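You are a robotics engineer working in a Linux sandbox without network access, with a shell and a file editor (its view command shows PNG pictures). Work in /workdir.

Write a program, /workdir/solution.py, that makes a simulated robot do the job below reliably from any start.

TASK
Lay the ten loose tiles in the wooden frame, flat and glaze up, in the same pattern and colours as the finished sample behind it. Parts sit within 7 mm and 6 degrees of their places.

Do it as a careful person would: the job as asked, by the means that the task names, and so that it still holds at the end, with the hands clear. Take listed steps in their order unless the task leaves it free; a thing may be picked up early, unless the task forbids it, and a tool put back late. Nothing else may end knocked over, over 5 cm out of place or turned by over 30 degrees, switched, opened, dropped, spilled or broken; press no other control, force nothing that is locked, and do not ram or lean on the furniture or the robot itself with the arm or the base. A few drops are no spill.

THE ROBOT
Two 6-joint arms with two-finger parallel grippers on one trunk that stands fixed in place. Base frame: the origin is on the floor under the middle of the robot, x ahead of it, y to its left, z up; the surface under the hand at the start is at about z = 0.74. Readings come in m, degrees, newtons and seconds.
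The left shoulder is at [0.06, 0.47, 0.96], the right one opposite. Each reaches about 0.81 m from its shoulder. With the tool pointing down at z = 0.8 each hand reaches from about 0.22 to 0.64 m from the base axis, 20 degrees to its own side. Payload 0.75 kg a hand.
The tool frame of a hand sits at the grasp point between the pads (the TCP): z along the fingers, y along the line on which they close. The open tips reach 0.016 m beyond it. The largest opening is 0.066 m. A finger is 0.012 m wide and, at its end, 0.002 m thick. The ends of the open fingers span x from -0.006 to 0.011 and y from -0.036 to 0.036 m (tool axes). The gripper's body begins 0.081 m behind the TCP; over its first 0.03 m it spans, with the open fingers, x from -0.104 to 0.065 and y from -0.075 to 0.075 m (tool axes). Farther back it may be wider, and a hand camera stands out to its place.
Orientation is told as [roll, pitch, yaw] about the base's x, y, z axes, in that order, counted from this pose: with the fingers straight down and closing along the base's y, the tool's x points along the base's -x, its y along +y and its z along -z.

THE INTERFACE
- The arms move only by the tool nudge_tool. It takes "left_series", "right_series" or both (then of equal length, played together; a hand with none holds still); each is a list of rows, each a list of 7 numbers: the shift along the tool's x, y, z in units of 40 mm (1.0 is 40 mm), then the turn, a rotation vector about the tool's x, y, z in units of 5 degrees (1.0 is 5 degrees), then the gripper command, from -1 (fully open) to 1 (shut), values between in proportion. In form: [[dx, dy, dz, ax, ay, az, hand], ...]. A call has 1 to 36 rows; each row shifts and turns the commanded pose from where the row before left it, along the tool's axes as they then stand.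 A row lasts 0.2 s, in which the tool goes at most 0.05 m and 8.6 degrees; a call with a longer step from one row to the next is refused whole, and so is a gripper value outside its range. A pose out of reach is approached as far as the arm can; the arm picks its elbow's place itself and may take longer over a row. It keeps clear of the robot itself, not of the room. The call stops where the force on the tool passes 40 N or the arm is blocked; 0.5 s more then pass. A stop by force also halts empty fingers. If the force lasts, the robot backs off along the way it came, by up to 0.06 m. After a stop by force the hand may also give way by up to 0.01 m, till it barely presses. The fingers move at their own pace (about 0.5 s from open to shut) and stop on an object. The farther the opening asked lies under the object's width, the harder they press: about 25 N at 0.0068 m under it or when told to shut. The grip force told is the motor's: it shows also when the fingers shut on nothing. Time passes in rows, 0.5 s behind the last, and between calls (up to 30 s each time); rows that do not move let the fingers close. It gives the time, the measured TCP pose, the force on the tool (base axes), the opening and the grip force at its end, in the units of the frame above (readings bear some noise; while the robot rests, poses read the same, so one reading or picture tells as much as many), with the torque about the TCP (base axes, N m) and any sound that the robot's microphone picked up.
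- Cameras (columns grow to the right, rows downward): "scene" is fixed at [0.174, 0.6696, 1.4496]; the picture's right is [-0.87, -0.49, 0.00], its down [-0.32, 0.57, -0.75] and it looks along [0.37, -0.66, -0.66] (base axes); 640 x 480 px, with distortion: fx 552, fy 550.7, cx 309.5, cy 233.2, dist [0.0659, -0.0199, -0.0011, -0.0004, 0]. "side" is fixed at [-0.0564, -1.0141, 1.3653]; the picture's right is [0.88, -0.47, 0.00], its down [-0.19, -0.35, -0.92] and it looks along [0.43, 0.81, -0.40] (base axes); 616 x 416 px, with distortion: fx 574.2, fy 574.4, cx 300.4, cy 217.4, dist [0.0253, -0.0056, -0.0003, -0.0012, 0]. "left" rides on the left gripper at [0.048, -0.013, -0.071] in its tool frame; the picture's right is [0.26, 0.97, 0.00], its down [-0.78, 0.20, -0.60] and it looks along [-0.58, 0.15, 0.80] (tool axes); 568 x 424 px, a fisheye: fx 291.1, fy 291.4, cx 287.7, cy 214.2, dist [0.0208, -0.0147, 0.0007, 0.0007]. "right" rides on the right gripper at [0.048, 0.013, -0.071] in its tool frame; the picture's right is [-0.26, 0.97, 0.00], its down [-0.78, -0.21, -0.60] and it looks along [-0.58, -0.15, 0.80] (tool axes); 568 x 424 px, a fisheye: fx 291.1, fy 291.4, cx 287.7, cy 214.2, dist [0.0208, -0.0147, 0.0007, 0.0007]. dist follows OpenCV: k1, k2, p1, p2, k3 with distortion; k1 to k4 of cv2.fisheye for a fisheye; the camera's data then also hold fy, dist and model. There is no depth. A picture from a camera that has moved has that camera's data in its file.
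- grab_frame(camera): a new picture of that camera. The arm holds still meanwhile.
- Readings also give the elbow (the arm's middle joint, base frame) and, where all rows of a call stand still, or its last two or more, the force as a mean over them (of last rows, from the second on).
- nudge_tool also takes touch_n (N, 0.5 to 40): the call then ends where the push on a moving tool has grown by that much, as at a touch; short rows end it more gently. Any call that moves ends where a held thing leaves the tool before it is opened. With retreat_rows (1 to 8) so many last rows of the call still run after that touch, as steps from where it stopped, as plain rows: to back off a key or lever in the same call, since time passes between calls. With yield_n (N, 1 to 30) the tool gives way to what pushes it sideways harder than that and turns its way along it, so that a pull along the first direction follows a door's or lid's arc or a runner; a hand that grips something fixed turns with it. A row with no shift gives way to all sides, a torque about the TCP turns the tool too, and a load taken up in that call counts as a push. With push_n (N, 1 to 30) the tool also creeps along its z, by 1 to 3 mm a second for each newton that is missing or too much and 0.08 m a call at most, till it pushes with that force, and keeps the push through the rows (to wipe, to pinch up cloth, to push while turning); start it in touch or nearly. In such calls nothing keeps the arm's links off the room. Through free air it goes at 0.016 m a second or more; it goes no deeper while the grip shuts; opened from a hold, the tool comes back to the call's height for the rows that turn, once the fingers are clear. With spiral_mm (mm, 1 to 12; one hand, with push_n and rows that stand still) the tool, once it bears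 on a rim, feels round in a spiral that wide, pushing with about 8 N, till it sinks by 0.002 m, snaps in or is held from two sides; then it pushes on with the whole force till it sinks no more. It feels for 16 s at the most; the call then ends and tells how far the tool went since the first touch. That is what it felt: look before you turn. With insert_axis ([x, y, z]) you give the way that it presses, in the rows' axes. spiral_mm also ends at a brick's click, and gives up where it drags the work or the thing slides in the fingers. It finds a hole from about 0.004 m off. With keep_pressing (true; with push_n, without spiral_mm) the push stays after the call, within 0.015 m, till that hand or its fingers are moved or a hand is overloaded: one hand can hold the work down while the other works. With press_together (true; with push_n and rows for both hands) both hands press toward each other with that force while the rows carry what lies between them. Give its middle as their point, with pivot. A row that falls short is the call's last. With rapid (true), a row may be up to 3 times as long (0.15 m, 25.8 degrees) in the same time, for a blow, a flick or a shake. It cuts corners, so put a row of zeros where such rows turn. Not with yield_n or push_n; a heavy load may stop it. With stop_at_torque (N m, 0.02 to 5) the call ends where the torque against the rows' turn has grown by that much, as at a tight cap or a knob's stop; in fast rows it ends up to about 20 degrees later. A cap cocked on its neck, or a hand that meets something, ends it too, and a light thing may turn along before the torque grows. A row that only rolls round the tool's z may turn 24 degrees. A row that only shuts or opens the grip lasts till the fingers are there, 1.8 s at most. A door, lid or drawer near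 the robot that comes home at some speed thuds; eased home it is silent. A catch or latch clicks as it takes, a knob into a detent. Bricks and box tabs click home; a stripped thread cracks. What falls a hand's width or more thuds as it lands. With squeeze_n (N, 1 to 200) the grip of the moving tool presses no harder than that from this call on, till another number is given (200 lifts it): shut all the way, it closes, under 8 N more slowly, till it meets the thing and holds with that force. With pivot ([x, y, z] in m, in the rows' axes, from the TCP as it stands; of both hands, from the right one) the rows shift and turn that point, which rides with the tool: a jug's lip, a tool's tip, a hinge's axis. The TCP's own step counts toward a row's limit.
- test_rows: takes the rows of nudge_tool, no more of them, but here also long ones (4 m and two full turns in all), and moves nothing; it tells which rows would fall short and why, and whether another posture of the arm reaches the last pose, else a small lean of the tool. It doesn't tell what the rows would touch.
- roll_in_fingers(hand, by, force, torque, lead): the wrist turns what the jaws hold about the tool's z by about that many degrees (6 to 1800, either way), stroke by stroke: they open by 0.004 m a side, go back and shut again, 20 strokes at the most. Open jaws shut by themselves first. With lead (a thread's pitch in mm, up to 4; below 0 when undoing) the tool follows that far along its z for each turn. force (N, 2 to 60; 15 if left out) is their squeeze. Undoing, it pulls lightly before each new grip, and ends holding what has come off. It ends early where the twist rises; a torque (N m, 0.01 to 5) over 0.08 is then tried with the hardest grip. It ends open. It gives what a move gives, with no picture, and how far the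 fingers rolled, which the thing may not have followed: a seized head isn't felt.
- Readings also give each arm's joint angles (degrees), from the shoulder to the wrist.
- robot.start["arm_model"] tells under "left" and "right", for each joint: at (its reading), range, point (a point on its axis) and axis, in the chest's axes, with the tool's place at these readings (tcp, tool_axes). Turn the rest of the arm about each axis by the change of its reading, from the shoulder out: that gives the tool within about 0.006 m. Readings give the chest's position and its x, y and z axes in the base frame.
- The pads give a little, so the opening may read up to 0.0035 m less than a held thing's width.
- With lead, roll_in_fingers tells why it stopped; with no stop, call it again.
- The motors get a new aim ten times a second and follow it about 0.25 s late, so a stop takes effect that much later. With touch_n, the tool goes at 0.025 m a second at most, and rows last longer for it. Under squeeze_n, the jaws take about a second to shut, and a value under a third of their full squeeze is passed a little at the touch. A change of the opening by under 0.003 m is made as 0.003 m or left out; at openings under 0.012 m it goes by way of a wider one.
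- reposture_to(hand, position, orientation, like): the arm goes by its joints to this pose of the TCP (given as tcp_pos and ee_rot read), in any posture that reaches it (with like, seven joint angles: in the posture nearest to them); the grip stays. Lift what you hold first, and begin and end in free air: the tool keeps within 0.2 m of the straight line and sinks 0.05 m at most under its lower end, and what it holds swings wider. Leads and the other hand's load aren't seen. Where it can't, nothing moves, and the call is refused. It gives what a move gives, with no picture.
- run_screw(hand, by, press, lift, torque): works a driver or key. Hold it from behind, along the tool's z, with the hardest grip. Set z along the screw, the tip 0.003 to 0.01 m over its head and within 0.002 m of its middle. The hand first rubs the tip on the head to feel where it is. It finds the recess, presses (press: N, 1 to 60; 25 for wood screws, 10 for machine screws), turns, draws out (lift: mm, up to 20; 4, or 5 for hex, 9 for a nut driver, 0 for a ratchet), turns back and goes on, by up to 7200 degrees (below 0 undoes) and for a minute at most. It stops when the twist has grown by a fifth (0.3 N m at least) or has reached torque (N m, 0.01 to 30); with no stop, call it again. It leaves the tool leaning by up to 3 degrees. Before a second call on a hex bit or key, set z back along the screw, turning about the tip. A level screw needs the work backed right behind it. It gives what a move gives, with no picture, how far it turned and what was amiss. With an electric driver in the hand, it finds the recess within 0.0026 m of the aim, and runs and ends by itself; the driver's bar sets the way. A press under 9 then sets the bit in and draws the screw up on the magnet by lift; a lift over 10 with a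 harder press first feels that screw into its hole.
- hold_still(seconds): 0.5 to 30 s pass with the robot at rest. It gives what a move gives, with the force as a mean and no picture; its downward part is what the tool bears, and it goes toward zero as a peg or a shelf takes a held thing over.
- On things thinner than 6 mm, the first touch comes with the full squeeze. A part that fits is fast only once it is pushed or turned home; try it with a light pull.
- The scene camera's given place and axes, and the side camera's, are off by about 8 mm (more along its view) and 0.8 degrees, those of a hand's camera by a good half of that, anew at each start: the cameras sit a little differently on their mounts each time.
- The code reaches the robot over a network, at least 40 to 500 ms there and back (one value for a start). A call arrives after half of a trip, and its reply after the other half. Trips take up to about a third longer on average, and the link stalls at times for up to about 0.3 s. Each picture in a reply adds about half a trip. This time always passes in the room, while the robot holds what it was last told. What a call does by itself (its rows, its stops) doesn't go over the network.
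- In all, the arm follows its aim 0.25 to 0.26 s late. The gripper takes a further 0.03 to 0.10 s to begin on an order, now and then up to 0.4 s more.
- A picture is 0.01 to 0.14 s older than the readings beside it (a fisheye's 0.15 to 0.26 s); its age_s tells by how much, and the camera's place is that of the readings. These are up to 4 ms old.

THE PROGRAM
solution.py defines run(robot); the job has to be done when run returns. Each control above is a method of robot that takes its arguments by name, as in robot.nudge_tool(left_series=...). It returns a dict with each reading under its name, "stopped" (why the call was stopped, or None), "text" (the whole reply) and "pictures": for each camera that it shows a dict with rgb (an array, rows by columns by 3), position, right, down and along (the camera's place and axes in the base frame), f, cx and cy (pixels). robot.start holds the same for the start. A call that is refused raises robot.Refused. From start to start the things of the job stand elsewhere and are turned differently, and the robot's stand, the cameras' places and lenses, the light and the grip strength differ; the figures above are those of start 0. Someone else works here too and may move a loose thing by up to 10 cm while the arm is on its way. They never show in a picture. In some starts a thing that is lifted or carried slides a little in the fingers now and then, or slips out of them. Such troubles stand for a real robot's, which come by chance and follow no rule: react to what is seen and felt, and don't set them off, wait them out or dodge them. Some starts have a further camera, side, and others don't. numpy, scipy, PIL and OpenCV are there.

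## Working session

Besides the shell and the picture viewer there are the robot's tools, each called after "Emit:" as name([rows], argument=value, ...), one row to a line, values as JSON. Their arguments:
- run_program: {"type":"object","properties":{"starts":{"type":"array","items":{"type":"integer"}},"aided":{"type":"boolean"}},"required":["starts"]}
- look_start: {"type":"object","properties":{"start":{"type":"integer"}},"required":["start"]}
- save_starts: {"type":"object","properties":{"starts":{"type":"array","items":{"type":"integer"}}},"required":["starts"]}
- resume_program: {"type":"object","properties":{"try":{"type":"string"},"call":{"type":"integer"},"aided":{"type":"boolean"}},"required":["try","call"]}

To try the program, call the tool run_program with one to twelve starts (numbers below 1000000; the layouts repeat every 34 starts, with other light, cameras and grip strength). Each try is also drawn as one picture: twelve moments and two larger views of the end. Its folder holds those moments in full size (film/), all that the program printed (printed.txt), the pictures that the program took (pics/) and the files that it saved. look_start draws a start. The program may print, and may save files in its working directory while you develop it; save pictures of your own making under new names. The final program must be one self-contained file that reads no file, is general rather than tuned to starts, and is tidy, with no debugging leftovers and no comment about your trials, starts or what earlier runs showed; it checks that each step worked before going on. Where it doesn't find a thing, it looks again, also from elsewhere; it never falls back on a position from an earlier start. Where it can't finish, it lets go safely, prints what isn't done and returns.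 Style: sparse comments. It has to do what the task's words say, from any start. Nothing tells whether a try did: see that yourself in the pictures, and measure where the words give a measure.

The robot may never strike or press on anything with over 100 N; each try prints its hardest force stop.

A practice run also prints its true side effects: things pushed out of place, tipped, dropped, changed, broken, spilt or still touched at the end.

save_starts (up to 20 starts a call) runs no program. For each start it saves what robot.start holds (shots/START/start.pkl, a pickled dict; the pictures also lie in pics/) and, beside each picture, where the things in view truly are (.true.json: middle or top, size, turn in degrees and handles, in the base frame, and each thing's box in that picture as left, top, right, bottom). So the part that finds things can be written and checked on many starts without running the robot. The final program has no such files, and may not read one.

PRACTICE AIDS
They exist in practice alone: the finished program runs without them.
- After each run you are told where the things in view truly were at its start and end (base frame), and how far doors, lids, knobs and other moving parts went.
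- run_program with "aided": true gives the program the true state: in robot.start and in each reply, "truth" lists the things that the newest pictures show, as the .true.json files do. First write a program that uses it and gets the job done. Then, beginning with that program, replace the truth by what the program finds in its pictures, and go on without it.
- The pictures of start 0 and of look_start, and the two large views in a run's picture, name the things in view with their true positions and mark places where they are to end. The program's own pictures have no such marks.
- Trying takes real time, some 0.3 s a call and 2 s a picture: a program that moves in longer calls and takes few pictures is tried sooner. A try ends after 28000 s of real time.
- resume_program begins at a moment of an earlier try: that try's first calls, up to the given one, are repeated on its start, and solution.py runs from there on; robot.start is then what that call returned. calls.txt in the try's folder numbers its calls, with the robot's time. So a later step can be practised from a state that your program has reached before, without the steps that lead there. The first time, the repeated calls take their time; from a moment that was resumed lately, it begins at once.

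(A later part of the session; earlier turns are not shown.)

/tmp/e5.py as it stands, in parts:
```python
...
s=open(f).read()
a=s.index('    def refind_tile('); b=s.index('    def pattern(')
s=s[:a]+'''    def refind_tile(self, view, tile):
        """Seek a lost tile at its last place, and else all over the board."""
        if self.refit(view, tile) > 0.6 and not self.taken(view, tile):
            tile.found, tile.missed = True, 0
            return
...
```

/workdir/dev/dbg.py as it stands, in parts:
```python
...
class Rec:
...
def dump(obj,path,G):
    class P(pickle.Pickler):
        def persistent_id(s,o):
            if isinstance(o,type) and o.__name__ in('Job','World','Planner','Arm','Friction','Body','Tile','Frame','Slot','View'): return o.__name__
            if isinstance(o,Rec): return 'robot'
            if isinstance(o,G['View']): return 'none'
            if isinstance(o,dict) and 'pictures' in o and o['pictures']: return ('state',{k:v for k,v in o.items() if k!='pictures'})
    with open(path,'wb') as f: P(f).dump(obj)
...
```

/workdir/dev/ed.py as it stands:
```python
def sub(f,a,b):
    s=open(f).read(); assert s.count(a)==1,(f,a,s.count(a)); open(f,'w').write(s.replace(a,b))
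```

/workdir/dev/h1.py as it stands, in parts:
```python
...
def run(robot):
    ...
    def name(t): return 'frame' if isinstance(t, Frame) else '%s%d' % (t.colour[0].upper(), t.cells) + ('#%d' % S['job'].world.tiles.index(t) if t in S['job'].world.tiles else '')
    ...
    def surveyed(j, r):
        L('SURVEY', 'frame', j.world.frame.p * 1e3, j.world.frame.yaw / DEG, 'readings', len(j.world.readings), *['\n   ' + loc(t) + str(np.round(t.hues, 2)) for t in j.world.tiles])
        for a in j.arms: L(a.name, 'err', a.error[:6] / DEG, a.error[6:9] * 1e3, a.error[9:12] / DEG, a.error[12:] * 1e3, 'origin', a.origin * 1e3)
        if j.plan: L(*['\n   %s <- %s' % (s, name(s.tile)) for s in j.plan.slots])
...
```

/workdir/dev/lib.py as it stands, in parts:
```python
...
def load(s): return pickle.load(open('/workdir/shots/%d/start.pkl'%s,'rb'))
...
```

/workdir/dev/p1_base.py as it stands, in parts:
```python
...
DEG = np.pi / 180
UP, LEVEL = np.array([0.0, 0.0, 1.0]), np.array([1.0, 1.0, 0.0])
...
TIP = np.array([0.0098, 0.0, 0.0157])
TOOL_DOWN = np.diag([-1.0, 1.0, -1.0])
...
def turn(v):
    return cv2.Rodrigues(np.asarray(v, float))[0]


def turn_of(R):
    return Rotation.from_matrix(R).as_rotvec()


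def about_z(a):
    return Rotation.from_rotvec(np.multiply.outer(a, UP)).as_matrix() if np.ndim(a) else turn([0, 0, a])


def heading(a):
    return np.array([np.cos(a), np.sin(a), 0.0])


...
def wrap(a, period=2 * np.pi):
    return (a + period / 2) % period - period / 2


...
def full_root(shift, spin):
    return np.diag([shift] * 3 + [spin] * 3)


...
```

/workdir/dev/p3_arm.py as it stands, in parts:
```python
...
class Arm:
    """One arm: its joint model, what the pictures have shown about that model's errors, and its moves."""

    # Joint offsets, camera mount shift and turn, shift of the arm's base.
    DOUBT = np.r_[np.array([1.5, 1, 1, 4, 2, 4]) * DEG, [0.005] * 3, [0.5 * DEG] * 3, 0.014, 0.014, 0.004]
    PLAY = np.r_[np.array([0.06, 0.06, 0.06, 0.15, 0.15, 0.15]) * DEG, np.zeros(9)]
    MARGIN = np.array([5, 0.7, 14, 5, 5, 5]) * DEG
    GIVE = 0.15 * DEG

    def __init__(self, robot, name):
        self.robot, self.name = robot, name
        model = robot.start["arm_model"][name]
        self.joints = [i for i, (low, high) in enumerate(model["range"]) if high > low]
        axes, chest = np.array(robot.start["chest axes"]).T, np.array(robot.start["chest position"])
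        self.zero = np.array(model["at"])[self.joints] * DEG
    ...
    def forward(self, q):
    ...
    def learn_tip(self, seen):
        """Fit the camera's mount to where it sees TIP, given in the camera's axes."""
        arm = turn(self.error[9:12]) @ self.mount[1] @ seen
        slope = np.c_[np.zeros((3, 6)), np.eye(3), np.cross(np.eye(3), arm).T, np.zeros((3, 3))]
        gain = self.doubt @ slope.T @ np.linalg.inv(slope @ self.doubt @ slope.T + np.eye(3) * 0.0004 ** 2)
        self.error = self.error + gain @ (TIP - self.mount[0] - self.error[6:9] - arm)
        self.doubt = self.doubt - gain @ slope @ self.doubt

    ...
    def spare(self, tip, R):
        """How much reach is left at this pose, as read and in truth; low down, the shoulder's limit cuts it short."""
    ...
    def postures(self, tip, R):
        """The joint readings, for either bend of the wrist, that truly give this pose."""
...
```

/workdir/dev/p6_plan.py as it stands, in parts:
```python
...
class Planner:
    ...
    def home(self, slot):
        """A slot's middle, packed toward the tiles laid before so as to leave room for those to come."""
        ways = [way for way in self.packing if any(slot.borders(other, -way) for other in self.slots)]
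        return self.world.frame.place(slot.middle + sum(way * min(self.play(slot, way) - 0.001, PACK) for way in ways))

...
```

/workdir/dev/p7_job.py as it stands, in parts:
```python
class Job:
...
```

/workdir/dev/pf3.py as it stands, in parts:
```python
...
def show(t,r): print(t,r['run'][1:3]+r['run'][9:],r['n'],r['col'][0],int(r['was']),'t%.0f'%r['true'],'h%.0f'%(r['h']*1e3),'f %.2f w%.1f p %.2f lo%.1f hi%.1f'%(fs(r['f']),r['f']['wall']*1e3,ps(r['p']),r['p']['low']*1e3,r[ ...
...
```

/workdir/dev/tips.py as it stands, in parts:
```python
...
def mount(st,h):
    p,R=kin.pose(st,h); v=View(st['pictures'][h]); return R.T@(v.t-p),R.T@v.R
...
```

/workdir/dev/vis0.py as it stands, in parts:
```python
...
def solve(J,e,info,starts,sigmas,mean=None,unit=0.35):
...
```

```bash
cd /workdir/dev && cat > fitv.py <<'E'
from lib import *
from scipy.optimize import least_squares
class Rb: start=load(0)
arms={a.name:a for a in Job(Rb).arms}
rv=lambda v: Rotation.from_rotvec(v).as_matrix()
def fk(a,q):
    n=len(q); R=np.tile(np.eye(3),(n,1,1)); t=np.zeros((n,3)); A=[];P=[]
    for i in range(6):
        A.append(R@a.axes[i]); P.append(R@a.pivots[i]+t)
        Q=rv(np.outer(q[:,i]-a.zero[i],a.axes[i]))
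        t=t+np.einsum('nij,nj->ni',R,a.pivots[i]-Q@a.pivots[i]); R=R@Q
    return R@a.home[0]+t,R@a.home[1],np.stack(A,1),np.stack(P,1)
def jac(a,q,w):
    p,R,ax,pv=fk(a,q); return p,R,np.concatenate([np.cross(ax,p[:,None]-pv),w*ax],2).transpose(0,2,1)
def dls(a,q,s,damp,iters,w=0.2,R0=None):
    p0,R1=fk(a,q)[:2]; p0=p0+s; R0=R1 if R0 is None else R0
    for _ in range(iters):
        p,R,J=jac(a,q,w); m=np.c_[p0-p,w*Rotation.from_matrix(R0@R.transpose(0,2,1)).as_rotvec()]
        Jt=J.transpose(0,2,1); q=q+np.linalg.solve(Jt@J+damp**2*np.eye(6),Jt@m[...,None])[...,0]
    return q
def exact(a,q,s):
    p0,R,ax,pv=fk(a,q); w=pv[:,4]+s; q0=q; q=q.copy()
    for _ in range(4):
        _,_,ax,pv=fk(a,q); J=np.cross(ax[:,:3],pv[:,4:5]-pv[:,:3]).transpose(0,2,1); Jt=J.transpose(0,2,1)
        q[:,:3]+=np.linalg.solve(Jt@J+1e-7*np.eye(3),Jt@(w-pv[:,4])[...,None])[...,0]
    q[:,3:]=0
    _,Q,ax,_=fk(a,q); b=np.stack([ax[:,3],ax[:,4],np.cross(ax[:,3],ax[:,4])],2); M=b.transpose(0,2,1)@R@Q.transpose(0,2,1)@b; C=[]
    for sg in(1,-1):
        C.append(np.c_[q[:,:3],np.arctan2(sg*M[:,1,0],-sg*M[:,2,0]),sg*np.arccos(np.clip(M[:,0,0],-1,1)),np.arctan2(sg*M[:,0,1],sg*M[:,0,2])])
    return np.where((np.abs(wrap(C[0][:,3]-q0[:,3]))<np.pi/2)[:,None],C[0],C[1])
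def grav(a,q):
    p,R,ax,pv=fk(a,q); c=p-0.09*R[:,:,2]
    return np.einsum('nij,nij->ni',ax,np.cross(c[:,None]-pv,[0,0,-1.0]))
def data(runs,name):
    D=[]
    for run in runs:
        X,M=pickle.load(open('pose_%s.pkl'%run,'rb')); D+=[d for d in X if d['arm']==name]
    return D,M[name]
def fit(runs,name,model,extra=0,show=False,sing=True,label=''):
    D,(mount,x0)=data(runs,name); a=arms[name]
    if not sing: D=[d for d in D if abs(d['q'][4])>10*DEG]
    q=np.array([d['q'] for d in D]); P=np.array([d['p'] for d in D]); RR=np.array([d['R'] for d in D]); lag=np.array([d['lag'] for d in D])
    W=np.array([np.linalg.inv(np.linalg.cholesky(d['L']@d['L'].T+full_root(0.0007,0.2*DEG)**2)) for d in D])
    def raw(x):
        p,R=model(a,q,lag,x); p=p+R@(mount[0]+x[6:9]); R=R@turn(x[9:12])@mount[1]
        return np.c_[P-p,Rotation.from_matrix(RR@R.transpose(0,2,1)).as_rotvec()]
    sc=np.r_[2*Arm.DOUBT,np.ones(extra)]
    def res(x): return np.r_[(W@raw(x)[...,None]).ravel(),x/sc]
    x0=np.r_[x0,np.zeros(extra)]; x0[12:15]=0
    r=least_squares(res,x0,loss='soft_l1',x_scale=sc,max_nfev=30); E=raw(r.x); k=np.abs(q[:,4])<10*DEG
    nm=np.linalg.norm(E[:,:3],axis=1)*1e3; nr=np.linalg.norm(E[:,3:],axis=1)/DEG
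    print(label,runs[0],name[0],len(D),'cost %.0f'%r.cost,'mm',np.percentile(nm[~k],[50,90]),'deg',np.percentile(nr[~k],[50,90]),*(['sing',k.sum(),np.percentile(nm[k],[50,90]),np.percentile(nr[k],[50,90])] if k.any() else []),'o',r.x[:6]/DEG,'s',r.x[12:15]*1e3,r.x[15:],flush=True)
    if show:
        for d,e in zip(D,E):
            if show(d): print('   ',d['n'],d['q']/DEG,e[:3]*1e3,e[3:]/DEG)
    return r.x
def A(a,q,lag,x): p,R=fk(a,q+x[:6])[:2]; return p+x[12:15],R
def B(a,q,lag,x): return fk(a,exact(a,q,x[12:15])+x[:6])[:2]
def Bg(a,q,lag,x):
    m=exact(a,q,x[12:15]); return fk(a,m+x[:6]+grav(a,m)*x[15:21]*0.1)[:2]
def Ag(a,q,lag,x): p,R=fk(a,q+x[:6]+grav(a,q)*x[15:21]*0.1)[:2]; return p+x[12:15],R
def Br(a,q,lag,x):
    Z=about_z(-a.side*q[:,0]); return fk(a,exact(a,q,Z@x[12:15])+x[:6])[:2]
def Bt(a,q,lag,x):
    R=fk(a,q)[1]; return fk(a,exact(a,q,x[12:15]+R@x[15:18]*0.02)+x[:6])[:2]
def Bb(a,q,lag,x):
    p,R=fk(a,exact(a,q,x[12:15])+x[:6])[:2]; return p+x[15:18]*0.02,R
def Bl(a,q,lag,x): return fk(a,exact(a,q,x[12:15])+x[:6]+np.clip(lag,-3*DEG,3*DEG)*x[15:21])[:2]
def Bw(a,q,lag,x):
    m=exact(a,q,x[12:15]); return fk(a,m+x[:6]+(np.sin(m)*x[15:21]+np.cos(m)*x[21:27])*0.05)[:2]
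if __name__=='__main__':
    runs=['024_start93']
    for n,m,e in(('A',A,0),('Ag',Ag,6),('B',B,0),('Bg',Bg,6),('Br',Br,0),('Bt',Bt,3),('Bb',Bb,3),('Bl',Bl,6),('Bw',Bw,12)):
        fit(['024_start59','022_start59'],'right',m,e,sing=False,label=n)
E
python3 fitv.py
```

```text
A 024_start59 r 164 cost 545 mm [1.88 4.39] deg [0.28 1.52] o [-0.05  0.64 -0.79  0.79  5.15 -0.67] s [15.3  -5.79  2.3 ] []
Ag 024_start59 r 164 cost 520 mm [1.82 4.25] deg [0.29 1.44] o [-0.14 -0.19 -0.39  0.89  5.29 -0.8 ] s [15.99 -4.22 -0.15] [-0.    0.13  0.03  0.33 -1.03  0.  ]
B 024_start59 r 164 cost 455 mm [1.7  4.22] deg [0.24 1.5 ] o [-0.14  0.47 -0.55  0.91  5.26 -0.78] s [15.66 -4.6   2.51] []
Bg 024_start59 r 164 cost 452 mm [1.68 4.19] deg [0.25 1.48] o [-0.16 -0.03 -0.24  0.91  5.35 -0.79] s [15.71 -4.31  0.92] [-0.    0.11 -0.15 -0.28 -0.41  0.  ]
Br 024_start59 r 164 cost 689 mm [2.22 6.26] deg [0.26 1.51] o [ 0.1   0.45 -0.59  0.8   5.24 -0.54] s [ 11.25 -10.46   2.27] []
Bt 024_start59 r 164 cost 450 mm [1.62 4.1 ] deg [0.22 1.46] o [-0.13  0.64 -0.66  0.94  5.22 -0.77] s [15.57 -4.42  3.26] [-0.03 -0.15 -0.19]
Bb 024_start59 r 164 cost 450 mm [1.66 4.25] deg [0.23 1.47] o [-0.17  0.53 -0.59  0.95  5.26 -0.82] s [17.76 -4.08  0.3 ] [-0.12 -0.01  0.14]
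Bl 024_start59 r 164 cost 452 mm [1.69 4.24] deg [0.24 1.48] o [-0.13  0.48 -0.55  0.92  5.25 -0.77] s [15.69 -4.64  2.18] [-0.01 -0.   -0.04  0.   -0.13 -0.06]
Bw 024_start59 r 164 cost 417 mm [1.21 3.92] deg [0.24 1.48] o [-1.07 -2.23 -0.12  0.85  5.67 -0.71] s [15.21 -6.09  3.4 ] [ 0.06  0.92 -0.33 -0.03 -0.05 -0.06  0.39  0.68 -0.22  0.05 -0.15 -0.01]
```

```bash
cd /workdir/dev && cat > tmp_e.py <<'E'
from fitv import *
np.set_printoptions(precision=1,suppress=True,linewidth=200)
x=fit(['024_start93'],'right',B,0,sing=False)
D,(mount,_)=data(['024_start93'],'right'); a=arms['right']
for d in D:
    if d['n']>330: break
    q=d['q'][None]
    R=d['R']@mount[1].T@turn(x[9:12]).T; p=d['p']-R@(mount[0]+x[6:9])
    # true joints from the true pose
    m=exact(a,q,x[12:15]); t=dls(a,m+x[:6],p-fk(a,m+x[:6])[0],1e-4,20,R0=R[None])
    pr,Rr=fk(a,q)[:2]; pb,Rb_=fk(a,m+x[:6])[:2]
    print(d['n'],'read',d['q']/DEG,'motor',m[0]/DEG,'true-o',(t[0]-x[:6])/DEG,'res',(p-pb[0])*1e3,turn_of(R@Rb_[0].T)/DEG)
E
python3 tmp_e.py
```

```text
 024_start93 r 38 cost 103 mm [1.1 2.3] deg [0.3 0.7] o [ 0.2 -0.3  0.3  1.   5.3 -1. ] s [20.  -6.1 -1.4] []
111 read [  14.1   46.9   73.5   46.5   54.1 -100.4] motor [ 12.9  50.5  66.5  44.8  57.2 -98.4] true-o [ 12.9  50.7  66.2  44.7  57.3 -98.2] res [ 0.8  0.2 -0.3] [-0.1 -0.   0. ]
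116 read [  13.9   52.7   71.4   48.2   51.6 -103.3] motor [  12.8   56.3   64.2   46.1   54.8 -100.8] true-o [  12.7   56.4   64.1   46.1   54.8 -100.9] res [ 0.5 -1.  -0.5] [ 0.   0.  -0.1]
131 read [ 55.3  59.4  48.1 -43.4  48.4  77.6] motor [ 53.3  61.7  43.9 -41.5  48.6  74. ] true-o [ 53.2  61.4  44.3 -41.3  48.2  73.9] res [ 0.2 -0.2  0.4] [0.3 0.1 0.1]
173 read [ 16.8  34.5 102.2  73.8 -15.2 -63.8] motor [ 15.3  37.   97.4  80.4 -13.7 -71.7] true-o [ 15.6  36.7  97.6  83.4 -14.3 -74.4] res [-1.3  0.1  1.4] [-0.2  0.1 -0.4]
178 read [ 16.9  41.2 101.   53.9 -17.3 -43.8] motor [ 15.4  43.5  96.2  58.1 -15.1 -49.4] true-o [ 15.1  43.5  96.4  53.2 -14.8 -45.2] res [-0.2 -0.3 -0.3] [ 0.1 -0.2  0.7]
181 read [ 16.9  41.2 100.9  53.  -17.2 -43.1] motor [ 15.4  43.4  96.1  57.2 -14.9 -48.6] true-o [ 15.4  43.3  96.6  53.6 -15.2 -45.1] res [-1.6  0.2 -0.6] [ 0.  -0.2  0.2]
184 read [ 16.8  40.9 101.   53.8 -17.1 -43.8] motor [ 15.3  43.2  96.1  58.  -14.9 -49.5] true-o [ 15.3  43.2  96.7  53.6 -15.4 -45.2] res [-1.5  0.  -0.8] [-0.  -0.3  0.2]
201 read [ 52.4  59.4  51.5 128.4 -53.2 -98.9] motor [  50.5   61.8   47.1  129.8  -53.1 -102.4] true-o [  50.4   61.7   47.2  130.1  -52.8 -102.6] res [ 0.6 -0.3  0.4] [0.2 0.1 0.1]
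203 read [44.  46.2 78.3 -7.1  4.1  8.7] motor [ 42.   48.2  74.7  10.6   5.9 -10.2] true-o [42.1 48.3 74.5 -1.8  5.6  2.2] res [ 5.5 -4.4  0.1] [-1.  -1.2 -1.7]
213 read [ 42.9  49.5  73.2 -16.9   2.4  18.4] motor [ 40.9  51.6  69.2  12.1   4.3 -11.7] true-o [ 41.5  51.4  70.   14.    3.3 -13.2] res [-5.3  4.4 -0.4] [ 0.6 -0.1  0.3]
215 read [ 40.7  45.5  79.6 -11.    3.4  12.6] motor [38.7 47.6 75.7  9.8  5.3 -9.4] true-o [ 38.9  47.7  75.8  16.2   4.6 -15.3] res [-2.7  5.3  0.7] [1.2 0.  0.6]
222 read [ 40.5  45.2  80.2 -13.9   3.1  15. ] motor [38.5 47.3 76.2  9.4  4.9 -9.5] true-o [38.8 47.3 76.6  4.5  4.  -5. ] res [-0.   0.4 -0.4] [-0.4 -1.  -0.1]
224 read [ 40.5  45.1  80.2 -11.5   3.1  12.4] motor [ 38.6  47.2  76.3  10.9   5.  -11.1] true-o [ 38.9  47.3  76.4  14.6   4.2 -14.6] res [-2.3  4.5  0.3] [ 0.8 -0.2  0.5]
226 read [ 41.8  45.4  79.6 -12.7   3.   14.6] motor [ 39.8  47.5  75.8  10.9   4.8 -10.2] true-o [ 40.   47.6  75.9  15.    4.2 -14.2] res [-2.1  4.2  0.6] [ 0.7 -0.2  0.5]
233 read [ 41.6  45.6  79.5 -11.    3.4  11.8] motor [ 39.6  47.6  75.6  10.1   5.2 -10.6] true-o [39.8 47.7 75.7  8.3  4.5 -9.4] res [0.2 0.9 0.2] [-0.3 -0.8  0.3]
235 read [41.5 45.3 79.8 -9.4  2.9 10.3] motor [ 39.5  47.4  76.   13.2   4.8 -13.5] true-o [ 39.8  47.4  76.1  18.3   4.2 -18.3] res [-2.9  5.2  0.8] [ 0.9 -0.1  0.6]
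237 read [ 41.3  44.5  81.3 -15.1   3.   15.9] motor [ 39.3  46.6  77.5   9.7   4.7 -10.1] true-o [ 39.6  46.6  77.9  14.2   3.8 -14.4] res [-3.5  4.7 -0.2] [ 0.8 -0.2  0.6]
243 read [ 41.1  48.8  80.  -13.5   0.4  14.5] motor [ 39.1  50.8  76.1  32.    2.7 -32.3] true-o [40.3 50.5 77.6 -1.8  0.7  2.3] res [-2.9 -5.1 -5.7] [-2.1 -1.1 -2.7]
247 read [ 39.8  48.3  75.7 -12.5   0.4  13.7] motor [ 37.9  50.5  71.4  31.6   2.9 -31.5] true-o [39.2 50.1 73.2  6.1  0.7 -5.5] res [-5.5 -2.  -5.2] [-1.6 -0.7 -2.1]
249 read [41.2 50.8 68.  -6.6  9.8  7.2] motor [39.3 53.2 63.3  1.7 12.  -2.1] true-o [39.3 53.2 63.2  2.6 11.8 -3. ] res [0.2 1.2 1.2] [ 0.3 -0.1  0.2]
251 read [41.3 50.6 67.8 -6.3 10.2  6.9] motor [39.4 53.1 63.1  1.6 12.3 -2.1] true-o [39.4 53.  63.2  2.8 12.1 -3.3] res [-0.   1.1  1.1] [ 0.3 -0.2  0.3]
253 read [ 43.1  50.2  69.3 -10.1   9.3  10.5] motor [41.2 52.5 65.  -0.7 11.2 -0.1] true-o [41.2 52.5 64.8  0.5 11.  -1.1] res [-0.7  2.1  0.8] [0.4 0.  0.2]
255 read [ 43.1  50.1  69.4 -10.1   9.3  10.5] motor [41.2 52.4 65.1 -0.7 11.2 -0.1] true-o [41.2 52.5 64.9  0.4 11.  -1. ] res [-0.5  2.1  0.8] [ 0.4 -0.   0.2]
257 read [42.1 50.1 70.  -8.8  8.6  9.7] motor [40.2 52.4 65.6  1.  10.6 -1.2] true-o [40.2 52.4 65.7  2.4 10.3 -2.5] res [-0.7  1.6  0.7] [ 0.4 -0.   0.3]
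262 read [42.  54.3 68.1 -7.7  6.6  8.3] motor [40.1 56.6 63.5  3.8  8.8 -4.4] true-o [40.2 56.6 63.8  6.1  8.2 -6.4] res [-1.8  2.6  0.6] [ 0.7 -0.   0.3]
266 read [40.7 54.2 63.9 -8.9  7.   9.6] motor [38.9 56.8 58.8  2.6  9.4 -2.8] true-o [38.9 56.7 59.   5.3  9.  -5.5] res [-1.5  2.2  1. ] [0.6 0.  0.5]
268 read [40.  52.2 65.8 -4.9 10.5  5.3] motor [38.2 54.8 60.8  2.4 12.9 -3. ] true-o [38.2 54.8 61.   5.1 12.4 -5.7] res [-0.8  1.9  0.5] [ 0.6 -0.   0.6]
273 read [40.2 56.2 64.3 -7.5  8.5  7.9] motor [38.4 58.9 59.2  1.7 11.  -2.3] true-o [38.2 58.8 59.4  5.1 10.5 -5.8] res [-0.5  0.8 -0. ] [0.6 0.  0.6]
277 read [39.4 56.8 58.7 -8.   8.8  8.8] motor [37.6 59.9 52.8  1.2 11.6 -1.3] true-o [37.5 59.7 53.2  3.8 11.  -3.9] res [-0.9  1.1  0.5] [ 0.5 -0.1  0.6]
279 read [ 39.5  56.1  61.9 -11.4   3.6  11.5] motor [37.7 59.  56.4  7.5  6.3 -8.3] true-o [37.9 58.7 57.3  5.4  5.2 -6.2] res [-1. -0.  0.] [ 0.1 -0.5 -0.3]
285 read [ 39.5  60.2  60.  -16.3   1.9  16.8] motor [ 37.7  63.   54.3  11.7   4.8 -12.2] true-o [ 38.4  62.3  56.4  14.8   2.9 -14.6] res [-8.3  5.1 -0.6] [ 0.8 -0.2  0.4]
289 read [38.8 59.  57.6 -9.6  2.3 10.1] motor [ 37.1  62.2  51.4  12.2   5.4 -12.6] true-o [ 37.6  61.6  52.8  20.5   4.1 -20.6] res [-7.4  7.6  1.1] [ 1.1 -0.2  1.3]
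291 read [ 37.4  55.   64.8 -10.1   2.    9.3] motor [ 35.7  57.8  59.3  13.9   4.8 -15.6] true-o [ 36.1  57.4  60.5  21.5   3.6 -23.1] res [-6.5  6.2 -0.2] [ 0.9 -0.2  1. ]
298 read [38.  55.4 59.4 -7.8 14.4  6.8] motor [36.2 58.5 53.4 -2.  17.2  0. ] true-o [36.1 58.4 53.8 -0.8 16.3 -1.3] res [0.3 0.2 0.2] [ 0.5 -0.3  0.3]
300 read [38.  55.4 59.2 -6.7 14.6  5.3] motor [36.2 58.5 53.2 -1.1 17.4 -1.2] true-o [36.1 58.4 53.7  0.1 16.6 -2.4] res [-0.1  0.3 -0. ] [ 0.5 -0.2  0.3]
311 read [ 39.1  56.7  61.2 -13.    4.1  12.4] motor [37.4 59.6 55.6  5.   6.8 -6.5] true-o [ 37.4  59.4  56.2   8.5   5.9 -10.7] res [-1.8  1.8  0.7] [ 0.1 -0.6  1. ]
313 read [39.1 56.3 61.3 -9.5  4.1  8.5] motor [37.4 59.2 55.6  7.   6.8 -8.9] true-o [ 37.5  59.   56.2  13.3   6.  -15.1] res [-3.4  4.4  1.1] [ 0.9 -0.1  1. ]
315 read [ 38.7  55.6  63.  -11.5   3.2  11.6] motor [36.9 58.4 57.5  8.6  5.9 -9.4] true-o [ 37.1  58.2  58.2  16.2   4.9 -17. ] res [-4.5  5.4  0.8] [ 0.9 -0.2  1.2]
320 read [38.1 59.8 61.2 -9.3  1.4  9.3] motor [ 36.4  62.7  55.4  16.4   4.5 -17.3] true-o [ 37.2  62.1  57.   20.3   3.  -20.8] res [-8.1  6.7 -0.3] [ 0.7 -0.2  0.6]
324 read [37.3 57.4 60.5 -7.4  1.7  7.5] motor [ 35.6  60.4  54.5  15.5   4.8 -16.3] true-o [ 36.2  60.   55.8  22.    3.6 -22.6] res [-7.2  7.   0.3] [ 0.8 -0.2  1. ]
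326 read [ 31.7  27.8 116.   93.  -39.8 -53.5] motor [ 29.3  29.6 112.6  93.1 -38.4 -56.1] true-o [ 29.2  29.6 112.6  97.9 -38.2 -58.9] res [-6.2 -2.5 -5. ] [ 0.9  2.1 -1.7]
328 read [ 31.7  26.8 116.3  92.6 -39.9 -53.5] motor [ 29.4  28.7 112.9  92.7 -38.5 -56. ] true-o [ 29.3  28.7 112.8  93.2 -38.4 -56.5] res [0.  0.  0.1] [ 0.1  0.2 -0. ]
330 read [ 32.2  27.4 115.9  91.  -39.5 -52. ] motor [ 29.9  29.3 112.6  91.  -38.1 -54.5] true-o [ 29.9  29.2 112.4  91.6 -38.  -55.2] res [0.2 0.9 0.5] [0.  0.1 0.1]
```

```bash
cd /workdir/dev && cat > tmp_e.py <<'E'
from fitv import *
def Dn(iters,at):
    def D(a,q,lag,x):
        dm,w=0.01*np.exp(x[15]),0.2*np.exp(x[16])
        if at=='read': return fk(a,dls(a,q,x[12:15],dm,iters,w)+x[:6])[:2]
        if at=='true': return fk(a,dls(a,q+x[:6],x[12:15],dm,iters,w))[:2]
        if at=='motor':
            m=q
            for _ in range(8): m=m+0.7*(q-dls(a,m,-x[12:15],dm,iters,w))
            return fk(a,m+x[:6])[:2]
        if at=='tj':
            m=q
            for _ in range(8): m=m+0.7*(q+x[:6]-dls(a,m+x[:6],-x[12:15],dm,iters,w))
            return fk(a,m+x[:6])[:2]
    return D
R=['024_start93']
fit(R,'right',B,0,label='B')
for it,at in eval(sys.argv[1]): fit(R,'right',Dn(it,at),2,label='%s%d'%(at,it))
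E
(python3 tmp_e.py "[(1,'read'),(3,'read'),(1,'true'),(3,'true')]" > /tmp/a.txt 2>&1 & python3 tmp_e.py "[(1,'motor'),(3,'motor'),(1,'tj')]" > /tmp/b.txt 2>&1; wait; cat /tmp/a.txt /tmp/b.txt)
```

```text
B 024_start93 r 66 cost 401 mm [1.83 2.7 ] deg [0.33 0.64] sing 28 [2.41 7.  ] [0.52 1.76] o [ 0.63 -0.32  0.41  0.94  5.15 -0.65] s [21.49 -9.62 -0.  ] []
read1 024_start93 r 66 cost 206 mm [1.03 2.14] deg [0.27 0.61] sing 28 [1.11 3.29] [0.18 1.24] o [ 0.05 -0.15  0.17  1.03  5.26 -1.13] s [19.78 -4.08 -1.15] [0.02 1.63]
read3 024_start93 r 66 cost 323 mm [1.53 2.68] deg [0.38 0.7 ] sing 28 [1.59 4.91] [0.93 1.29] o [ 0.47 -0.3   0.33  0.94  5.19 -0.79] s [20.78 -8.39 -1.08] [1.2 2.1]
true1 024_start93 r 66 cost 406 mm [1.54 4.7 ] deg [0.55 1.21] sing 28 [2.27 3.53] [0.88 1.38] o [ 1.16 -1.04  2.24  0.88  4.59 -0.1 ] s [35.05 -6.27  6.12] [0.99 3.67]
true3 024_start93 r 66 cost 536 mm [2.47 4.93] deg [0.68 1.64] sing 28 [1.65 3.71] [1.59 2.17] o [ 1.08 -0.45  0.73  0.8   4.78 -0.22] s [ 24.4  -10.42   2.03] [2.21 3.2 ]
B 024_start93 r 66 cost 401 mm [1.83 2.7 ] deg [0.33 0.64] sing 28 [2.41 7.  ] [0.52 1.76] o [ 0.63 -0.32  0.41  0.94  5.15 -0.65] s [21.49 -9.62 -0.  ] []
motor1 024_start93 r 66 cost 443 mm [1.66 3.95] deg [0.63 1.09] sing 28 [1.43 5.18] [1.47 2.15] o [ 0.31  0.04 -0.22  0.92  5.15 -0.92] s [17.34 -8.26 -0.67] [1.08 3.62]
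motor3 024_start93 r 66 cost 386 mm [1.92 2.67] deg [0.39 0.66] sing 28 [2.23 6.61] [0.77 1.47] o [ 0.5  -0.28  0.28  0.9   5.17 -0.59] s [19.78 -8.57 -0.61] [-0.35  0.49]
tj1 024_start93 r 66 cost 592 mm [2.74 5.15] deg [0.92 1.77] sing 28 [1.94 4.04] [1.6  2.35] o [ 0.62 -0.04 -0.14  0.96  4.84 -0.69] s [20.48 -9.78 -1.01] [1.87 4.17]
```

```bash
cd /workdir/dev && cat > tmp_e.py <<'E'
from fitv import *
def D(a,q,lag,x): return fk(a,dls(a,q,x[12:15],0.01,1,1.0)+x[:6])[:2]
def Dg(a,q,lag,x): return fk(a,dls(a,q,x[12:15],0.01,1,1.0)+x[:6]+grav(a,q)*x[15:21]*0.1)[:2]
out=[]
for run in sys.argv[2:]:
    for name in('left','right'):
        fit([run],name,A,0,label='A '); out.append((run,name,fit([run],name,D,0,label='D ')))
pickle.dump(out,open('/tmp/%s.pkl'%sys.argv[1],'wb'))
E
(python3 tmp_e.py a 024_start93 024_start39 024_start76 024_start47 > /tmp/a.txt 2>&1 & python3 tmp_e.py b 024_start59 024_start61 024_start82 > /tmp/b.txt 2>&1; wait; cat /tmp/a.txt /tmp/b.txt)
```

```text
A  024_start93 l 31 cost 38 mm [1.02 2.07] deg [0.24 0.44] sing 5 [1.03 2.18] [0.36 0.66] o [ 0.43  0.32 -0.63 -1.13 -2.09 -0.7 ] s [-10.15   0.77   1.39] []
D  024_start93 l 31 cost 35 mm [1.13 2.19] deg [0.19 0.42] sing 5 [1.19 2.08] [0.42 0.57] o [ 0.42  0.13 -0.5  -1.1  -2.03 -0.72] s [-9.63  0.21  0.1 ] []
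A  024_start93 r 66 cost 659 mm [2.72 5.63] deg [0.59 1.59] sing 28 [3.91 8.41] [1.62 2.18] o [ 1.48 -0.1   0.73  0.75  4.64  0.19] s [ 24.06 -13.97   7.49] []
D  024_start93 r 66 cost 205 mm [1.04 2.15] deg [0.27 0.6 ] sing 28 [1.12 3.27] [0.18 1.24] o [ 0.05 -0.14  0.15  1.03  5.26 -1.13] s [19.7  -4.12 -1.1 ] []
A  024_start39 l 36 cost 55 mm [1.01 1.52] deg [0.28 0.52] o [ 1.11  0.3  -0.2  -3.69  1.59 -4.52] s [ 5.01 -2.38  1.97] []
D  024_start39 l 36 cost 52 mm [1.01 1.49] deg [0.26 0.49] o [ 1.13  0.24 -0.13 -3.67  1.59 -4.56] s [ 5.56 -2.36  2.01] []
A  024_start39 r 25 cost 31 mm [1.09 1.91] deg [0.33 0.67] o [ 1.21  0.47 -0.61 -4.05 -2.4  -3.54] s [-11.09   1.91   0.28] []
D  024_start39 r 25 cost 32 mm [1.17 1.97] deg [0.3  0.64] o [ 1.24  0.45 -0.52 -4.06 -2.41 -3.45] s [-10.39   2.1    1.3 ] []
A  024_start76 l 44 cost 74 mm [1.42 2.12] deg [0.27 0.75] sing 9 [2.14 2.86] [0.33 0.66] o [-0.5  -0.06  0.03  1.88  1.34 -1.57] s [4.08 2.24 0.96] []
D  024_start76 l 44 cost 66 mm [1.36 2.13] deg [0.27 0.75] sing 9 [1.41 2.4 ] [0.27 0.63] o [-0.51 -0.01 -0.07  1.87  1.41 -1.55] s [4.07 2.32 1.58] []
A  024_start76 r 61 cost 139 mm [1.06 3.66] deg [0.36 1.28] o [ 1.56  0.15 -0.36 -4.94 -2.61 -2.35] s [-10.08   1.69  -0.37] []
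D  024_start76 r 61 cost 128 mm [1.05 3.59] deg [0.39 1.25] o [ 1.56  0.07 -0.23 -4.94 -2.55 -2.28] s [-9.63  2.36 -1.54] []
A  024_start47 l 18 cost 19 mm [0.99 1.64] deg [0.14 0.32] sing 1 [1.27 1.27] [0.57 0.57] o [-0.57 -0.45  0.6   1.74 -0.87 -3.15] s [-0.51  0.94  4.26] []
D  024_start47 l 18 cost 19 mm [0.99 1.64] deg [0.14 0.32] sing 1 [1.33 1.33] [0.56 0.56] o [-0.57 -0.43  0.59  1.73 -0.87 -3.14] s [-0.48  0.93  4.42] []
A  024_start47 r 28 cost 34 mm [1.03 1.58] deg [0.25 0.59] sing 8 [1.02 2.01] [0.24 0.3 ] o [ 1.28  0.3  -0.32 -4.07  1.72 -0.68] s [ 4.92  1.95 -1.21] []
D  024_start47 r 28 cost 30 mm [0.88 1.39] deg [0.25 0.63] sing 8 [1.04 1.44] [0.23 0.29] o [ 1.29  0.21 -0.23 -3.98  1.74 -0.76] s [ 5.63  1.88 -1.17] []
A  024_start59 l 59 cost 69 mm [1.1  2.43] deg [0.22 0.75] sing 5 [1.3  1.88] [0.35 0.58] o [ 0.4   0.41 -0.6  -1.14 -2.17 -0.5 ] s [-10.14   0.62   3.17] []
D  024_start59 l 59 cost 65 mm [1.03 2.34] deg [0.2  0.73] sing 5 [1.27 1.94] [0.21 0.48] o [ 0.39  0.26 -0.47 -1.12 -2.13 -0.49] s [-9.65  0.2   2.37] []
A  024_start59 r 111 cost 1356 mm [3.61 5.46] deg [0.76 2.08] sing 49 [3.56 8.44] [1.56 2.25] o [ 0.9   0.2  -0.01  0.66  4.51  0.19] s [ 19.65 -11.26   3.66] []
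D  024_start59 r 111 cost 672 mm [1.73 4.72] deg [0.36 2.  ] sing 49 [1.26 4.4 ] [0.43 2.41] o [ 0.02 -0.62  0.59  1.01  5.22 -0.76] s [20.35 -2.85 -3.18] []
A  024_start61 l 37 cost 46 mm [1.19 1.91] deg [0.27 0.51] sing 2 [1.38 1.53] [0.49 0.53] o [-0.07 -0.07  0.12 -0.16  1.14 -2.82] s [ 3.6  -0.71  1.91] []
D  024_start61 l 37 cost 46 mm [1.22 1.94] deg [0.28 0.5 ] sing 2 [1.39 1.49] [0.48 0.49] o [-0.06 -0.03  0.06 -0.16  1.17 -2.81] s [ 3.64 -0.55  2.17] []
A  024_start61 r 36 cost 57 mm [0.9  3.43] deg [0.21 1.49] sing 1 [1.71 1.71] [0.67 0.67] o [-0.93 -0.19  0.33  2.73 -3.14 -1.58] s [-9.69 -2.4   0.55] []
D  024_start61 r 36 cost 53 mm [0.83 3.3 ] deg [0.19 1.48] sing 1 [1.96 1.96] [0.96 0.96] o [-0.92 -0.36  0.53  2.84 -3.13 -1.71] s [-8.76 -2.2   0.14] []
A  024_start82 l 40 cost 53 mm [0.93 2.04] deg [0.21 0.66] sing 2 [1.48 2.03] [0.85 1.01] o [-0.2   0.4  -0.62  0.28 -2.61 -0.8 ] s [-11.6   -0.07   2.4 ] []
D  024_start82 l 40 cost 51 mm [0.99 2.05] deg [0.24 0.63] sing 2 [2.06 2.6 ] [0.47 0.65] o [-0.18  0.27 -0.51  0.32 -2.54 -0.83] s [-10.93  -0.25   1.71] []
A  024_start82 r 51 cost 111 mm [1.22 4.61] deg [0.22 1.44] sing 3 [1.69 1.75] [0.42 0.49] o [ 0.6   0.36  0.06 -1.75 -1.78 -0.83] s [-4.14 -1.03  2.28] []
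D  024_start82 r 51 cost 110 mm [1.18 4.59] deg [0.22 1.43] sing 3 [1.7  1.76] [0.41 0.48] o [ 0.6   0.32  0.09 -1.74 -1.76 -0.82] s [-4.1  -0.91  1.81] []
```

```bash
cd /workdir/dev && cat > tmp_e.py <<'E'
from fitv import *
X=pickle.load(open('/tmp/a.pkl','rb'))+pickle.load(open('/tmp/b.pkl','rb'))
np.set_printoptions(precision=1,suppress=True,linewidth=200)
res=[]
for az in(-20,-10,0,10,20,30,40):
  for r in(0.3,0.4,0.45,0.5,0.55):
   for z in (0.8,1.0):
    S={}
    for n,a in arms.items():
        P=a.postures(a.shoulder*LEVEL+heading(-a.side*az*DEG)*r+UP*z,TOOL_DOWN)
        if P: S[n]=jac(a,P[0][None],1)[2][0,:3]
    if len(S)<2: continue
    E=np.array([x[12:15]+S[n]@x[:6] for run,n,x in X])*1e3
    res.append((np.sqrt((E[:,:2]**2).mean()),az,r,z,E.mean(0),E.std(0)))
for r in sorted(res,key=lambda r:r[0])[:8]: print(r)
E
python3 tmp_e.py
```

```text
(np.float64(0.5875361824127405), 0, 0.45, 0.8, array([0.2, 0. , 0.7]), array([0.4, 0.7, 1.8]))
(np.float64(0.6049721530655601), 0, 0.4, 0.8, array([ 0.2, -0.1,  0.8]), array([0.5, 0.7, 1.8]))
(np.float64(0.6183413315017661), 0, 0.5, 0.8, array([0.1, 0.1, 0.7]), array([0.4, 0.8, 1.9]))
(np.float64(0.7226884495568902), 0, 0.3, 0.8, array([ 0.2, -0.2,  0.8]), array([0.7, 0.7, 1.8]))
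(np.float64(0.7278883914662029), 0, 0.5, 1.0, array([ 0.1, -0.1,  0.8]), array([0.8, 0.7, 1.9]))
(np.float64(0.7370008003678563), 0, 0.55, 0.8, array([0.1, 0.2, 0.7]), array([0.6, 0.9, 1.9]))
(np.float64(1.0244501942369495), 0, 0.45, 1.0, array([ 0.1, -0.3,  0.8]), array([0.7, 1.2, 1.8]))
(np.float64(1.227693923157042), 10, 0.5, 1.0, array([ 0.1, -0.4,  0.8]), array([0.8, 1.5, 1.9]))
```

```bash
cd /workdir/dev && mkdir -p old/v24 && cp p?_*.py old/v24/ && grep -n "error\b\|error\[\|15\b" p3_arm.py p4_find.py p5_world.py p6_plan.py p7_job.py | grep -v "0\.015\|0015" && sed -n '/def seen_tip/,/^def /p' p4_find.py
```

```text
p3_arm.py:9:        doubt = np.array([[0.05, 0.3, 0.2, 0.1, 0.1, 0.1], self.DRIFT / DEG, [0.04, 0.15, 0.1, 0.1, 0.1, 0.1]]).T * DEG
p3_arm.py:21:        keep = np.exp(-(angle + 0.3 * DEG) / (15 * DEG))
p3_arm.py:39:    PLAY = np.r_[np.array([0.06, 0.06, 0.06, 0.15, 0.15, 0.15]) * DEG, np.zeros(9)]
p3_arm.py:41:    GIVE = 0.15 * DEG
p3_arm.py:60:        self.error, self.doubt, self.origin = np.zeros(15), np.diag(self.DOUBT ** 2), np.zeros(3)
p3_arm.py:76:    def pose(self, q=None, error=None):
p3_arm.py:78:        error = self.error if error is None else error
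p3_arm.py:79:        p, R, axes, pivots = self.forward((self.q if q is None else q) + error[:6])
p3_arm.py:81:        return p + error[12:], R, np.vstack([np.cross(axes, p - pivots).T, axes.T])
p3_arm.py:87:    def camera(self, error=None):
p3_arm.py:88:        error = self.error if error is None else error
p3_arm.py:89:        p, R, _ = self.pose(error=error)
p3_arm.py:90:        return p + R @ (self.mount[0] + error[6:9] - TIP), R @ turn(error[9:12]) @ self.mount[1]
p3_arm.py:94:        moved = [self.camera(self.error + 1e-5 * d) for d in np.eye(15)]
p3_arm.py:106:        self.error = self.error + root @ moved[:15]
p3_arm.py:108:            self.doubt = root @ narrow[:15] @ narrow[:15].T @ root.T
p3_arm.py:112:        arm = turn(self.error[9:12]) @ self.mount[1] @ seen
p3_arm.py:115:        self.error = self.error + gain @ (TIP - self.mount[0] - self.error[6:9] - arm)
p3_arm.py:131:        for shift, droop in ((self.error[12:], self.droop + self.error[1]), (self.origin, self.droop + 0.5 * DEG)):
p3_arm.py:140:        self.origin = (self.pose(q)[0] - self.pose(q, np.zeros(15))[0]) * LEVEL
p3_arm.py:159:        wrist = tip - R @ (TIP + UP * self.hand) - self.shoulder - self.error[12:]
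p3_arm.py:160:        q = np.array([-self.side * bearing(wrist), 35 * DEG, 80 * DEG, 0, 0, 0]) - self.error[:6]
p3_arm.py:162:            _, _, axes, pivots = self.forward(q + self.error[:6])
p3_arm.py:167:        _, Q, axes, _ = self.forward(q + self.error[:6])
p4_find.py:59:    spots = np.argwhere((score > least) & (score == cv2.dilate(score, np.ones((15, 15), np.uint8))))
p4_find.py:125:    for shifts, spins in ((grid(np.arange(-0.08, 0.081, 0.006), np.arange(-0.15, 0.151, 0.004)), np.arange(-12, 13, 4)),
p5_world.py:179:                if top is None or np.linalg.norm(top[1:] - wood[1:]) < 0.1 and top[0] < wood[0] + 0.15:
p5_world.py:185:                if fit > 0.62 - 0.2 * score and (tile.colour != "white" or top[0] > wood[0] - 0.15):
p6_plan.py:176:                cost = (0.2 * ((lean - 32 * DEG) / (15 * DEG)) ** 2 + 0.3 * (back / far_grip(tile)) ** 2 + 300 * (0.004 - room)
p6_plan.py:203:        for arm, swing, lean in itertools.product(self.arms, np.arange(-75, 76, 25) * DEG, np.array([5, 15, 26, 37, 47, 54]) * DEG):
p6_plan.py:221:    def shove(self, tile, error, margin, care=1.0):
p6_plan.py:222:        """The push that most lessens error(places, yaws) without running the tile into anything; less care lets it rub along."""
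p6_plan.py:224:        now = error(tile.p[None], np.array([tile.yaw]))[0]
p6_plan.py:231:        cost = error(places.reshape(-1, 3), yaws.ravel()).reshape(yaws.shape) + 2 * care * squeeze + 0.00002 * steps
p6_plan.py:300:        def error(places, yaws):
p6_plan.py:306:        if not tile.flat and off < 0.018 and turned < 15 * DEG and slot.tries % 5:
p6_plan.py:311:            cost = push_cost(error(tile.p[None], np.array([tile.yaw]))[0])
p6_plan.py:312:            if (grasp is None or cost < 2 + grasp.cost - self.jitter(slot)) and (push := self.shove(tile, error, margin, care)):
p7_job.py:143:                              (-0.15, 0.2, 0.9, 30, 0), (-0.1, 0.3, 0.88, -30, 10)):
p7_job.py:184:        looks = [(near, lost.p - [0.03, 0, 0], 0.9, 0, 5), (near, lost.p + [0, 0.05 * near.side, 0], 0.88, 70, 15),
def seen_tip(views, arm):
    """Where a hand's camera sees TIP between the open fingers, in its own axes; None if they do not stand out."""
    view, ends = views[-1], []
    view.p, view.R = arm.mount
    brightest = np.max([other.rgb.max(2) for other in views], axis=0)
    for side in (-1, 1):
        corner = view.pixels(TIP + [0, side * arm.gap / 2, 0]).astype(int) - 55
        patch = brightest[corner[1]:corner[1] + 110, corner[0]:corner[0] + 110]
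        patch = cv2.resize(patch, None, fx=4, fy=4, interpolation=cv2.INTER_CUBIC)
        limit = np.mean(np.percentile(patch, (5, 5, 75)))
        dark = cv2.morphologyEx((patch < limit).astype(np.uint8), cv2.MORPH_OPEN, np.ones((5, 5), np.uint8))
        _, labels, stats, _ = cv2.connectedComponentsWithStats(dark)
        finger = np.argwhere(labels == 1 + stats[1:, cv2.CC_STAT_AREA].argmax())[:, ::-1]
        ends.append((finger[(finger @ [0.6 * side, 1]).argmin()] + 0.5) / 4 - 0.5 + corner)
    rays = view.rays(ends)
    ranges, residue = np.linalg.lstsq(np.c_[-rays[0], rays[1]], [0, arm.gap, 0], rcond=None)[:2]
    tip = ranges @ rays / 2
    return tip @ view.R if residue[0] < 0.002 ** 2 and np.linalg.norm(view.p + tip - TIP) < 0.02 else None
```

```bash
cd /workdir/dev && python3 - <<'E'
from ed import sub
f='p3_arm.py'
sub(f,'''    # Joint offsets, camera mount shift and turn, shift of the arm's base.
    DOUBT = np.r_[np.array([1.5, 1, 1, 4, 2, 4]) * DEG, [0.005] * 3, [0.5 * DEG] * 3, 0.014, 0.014, 0.004]
    PLAY = np.r_[np.array([0.06, 0.06, 0.06, 0.15, 0.15, 0.15]) * DEG, np.zeros(9)]
''','''    # Joint offsets, camera mount shift and turn, shift of the arm's base, shift of the tool that the joints make up.
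    DOUBT = np.r_[np.array([1.5, 1, 1, 4, 3, 4]) * DEG, [0.005] * 3, [0.5 * DEG] * 3, 0.014, 0.014, 0.004, [0.002] * 3]
    PLAY = np.r_[np.array([0.06, 0.06, 0.06, 0.15, 0.15, 0.15]) * DEG, np.zeros(12)]
''')
sub(f,'''        self.error, self.doubt, self.origin = np.zeros(15), np.diag(self.DOUBT ** 2), np.zeros(3)
''','''        self.error, self.origin, root = np.zeros(18), np.zeros(3), np.diag(self.DOUBT)
        # The errors turn the hand by degrees, yet hardly shift fingertips that point down ahead of the shoulder.
        ahead = self.postures(self.shoulder + [0.45, 0, -0.17], TOOL_DOWN)[0]
        root[15:] -= self.slope(ahead)[:3] @ root[:6]
        self.doubt = root @ root.T
''')
sub(f,'''    def pose(self, q=None, error=None):
        """True place of TIP, true tool axes, and their Jacobian."""
        error = self.error if error is None else error
        p, R, axes, pivots = self.forward((self.q if q is None else q) + error[:6])
        p = p + R @ TIP
        return p + error[12:], R, np.vstack([np.cross(axes, p - pivots).T, axes.T])
''','''    def slope(self, q):
        p, _, axes, pivots = self.forward(q)
        return np.vstack([np.cross(axes, p - pivots).T, axes.T])

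    def pose(self, q=None, error=None):
        """True place of TIP, true tool axes, and their Jacobian."""
        q, error = self.q if q is None else q, self.error if error is None else error
        J = self.slope(q)
        p, R, axes, pivots = self.forward(q + error[:6] + np.linalg.solve(J.T @ J + 1e-4 * np.eye(6), error[15:] @ J[:3]))
        p = p + R @ TIP
        return p + error[12:15], R, np.vstack([np.cross(axes, p - pivots).T, axes.T])

    @property
    def shift(self):
        return self.error[12:15] + self.error[15:]
''')
sub(f,"for d in np.eye(15)]","for d in np.eye(18)]")
sub(f,"root @ moved[:15]","root @ moved[:18]")
sub(f,"root @ narrow[:15] @ narrow[:15].T @ root.T","root @ narrow[:18] @ narrow[:18].T @ root.T")
sub(f,"np.cross(np.eye(3), arm).T, np.zeros((3, 3))]","np.cross(np.eye(3), arm).T, np.zeros((3, 6))]")
sub(f,"((self.error[12:], self.droop + self.error[1]), (self.origin, self.droop + 0.5 * DEG))","((self.shift, self.droop + self.error[1]), (self.origin, self.droop + DEG))")
sub(f,"self.pose(q, np.zeros(15))[0]","self.pose(q, 0 * self.error)[0]")
sub(f,"- self.shoulder - self.error[12:]\n","- self.shoulder - self.shift\n")
sub('h1.py',"a.error[12:] * 1e3, 'origin'","a.error[12:15] * 1e3, a.error[15:] * 1e3, 'origin'")
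E
cat > tmp_e.py <<'E'
from lib import *
import time
class Rb: start=load(0)
a=Job(Rb).arms[1]
S=a.slope(a.postures(a.shoulder+[0.45,0,-0.17],TOOL_DOWN)[0])[:3]
rng=np.random.default_rng(0)
for o in([0,0,0,0,0,0],[0,0,0,1,5.3,-1],[1.5,0,0,-5,-3,-2],[-2,0,0,7,-5,0]):
    o=np.array(o)*DEG; a.error=np.r_[o,np.zeros(9),-S@o]; n=0; bad=[]; t0=time.time(); two=0
    while n<400:
        q=np.array([rng.uniform(0,55),rng.uniform(25,69),rng.uniform(35,115),rng.uniform(-170,170),rng.uniform(-1,1)**3*60,rng.uniform(-150,150)])*DEG
        p,R,_=a.pose(q)
        if not(0.75<p[2]<0.85 and R[2,2]<-0.55): continue
        n+=1; P=a.postures(p,R); two+=len(P)==2
        if not P: bad.append(np.round(np.r_[q/DEG,a.spare(p,R)*1e3],0))
    print(o/DEG,a.error[15:]*1e3,'fail',len(bad),'two',two,'%.1f s'%(time.time()-t0)); print(np.array(bad[:8]))
E
python3 tmp_e.py
```

```text
[0. 0. 0. 0. 0. 0.] [0. 0. 0.] fail 0 two 394 5.8 s
[]
[ 0.   0.   0.   1.   5.3 -1. ] [18.47 -2.85 -0.  ] fail 0 two 387 5.4 s
[]
[ 1.5  0.   0.  -5.  -3.  -2. ] [-10.46   2.22  -0.  ] fail 0 two 388 4.8 s
[]
[-2.  0.  0.  7. -5.  0.] [-17.42  -3.92   0.01] fail 0 two 388 5.5 s
[]
```

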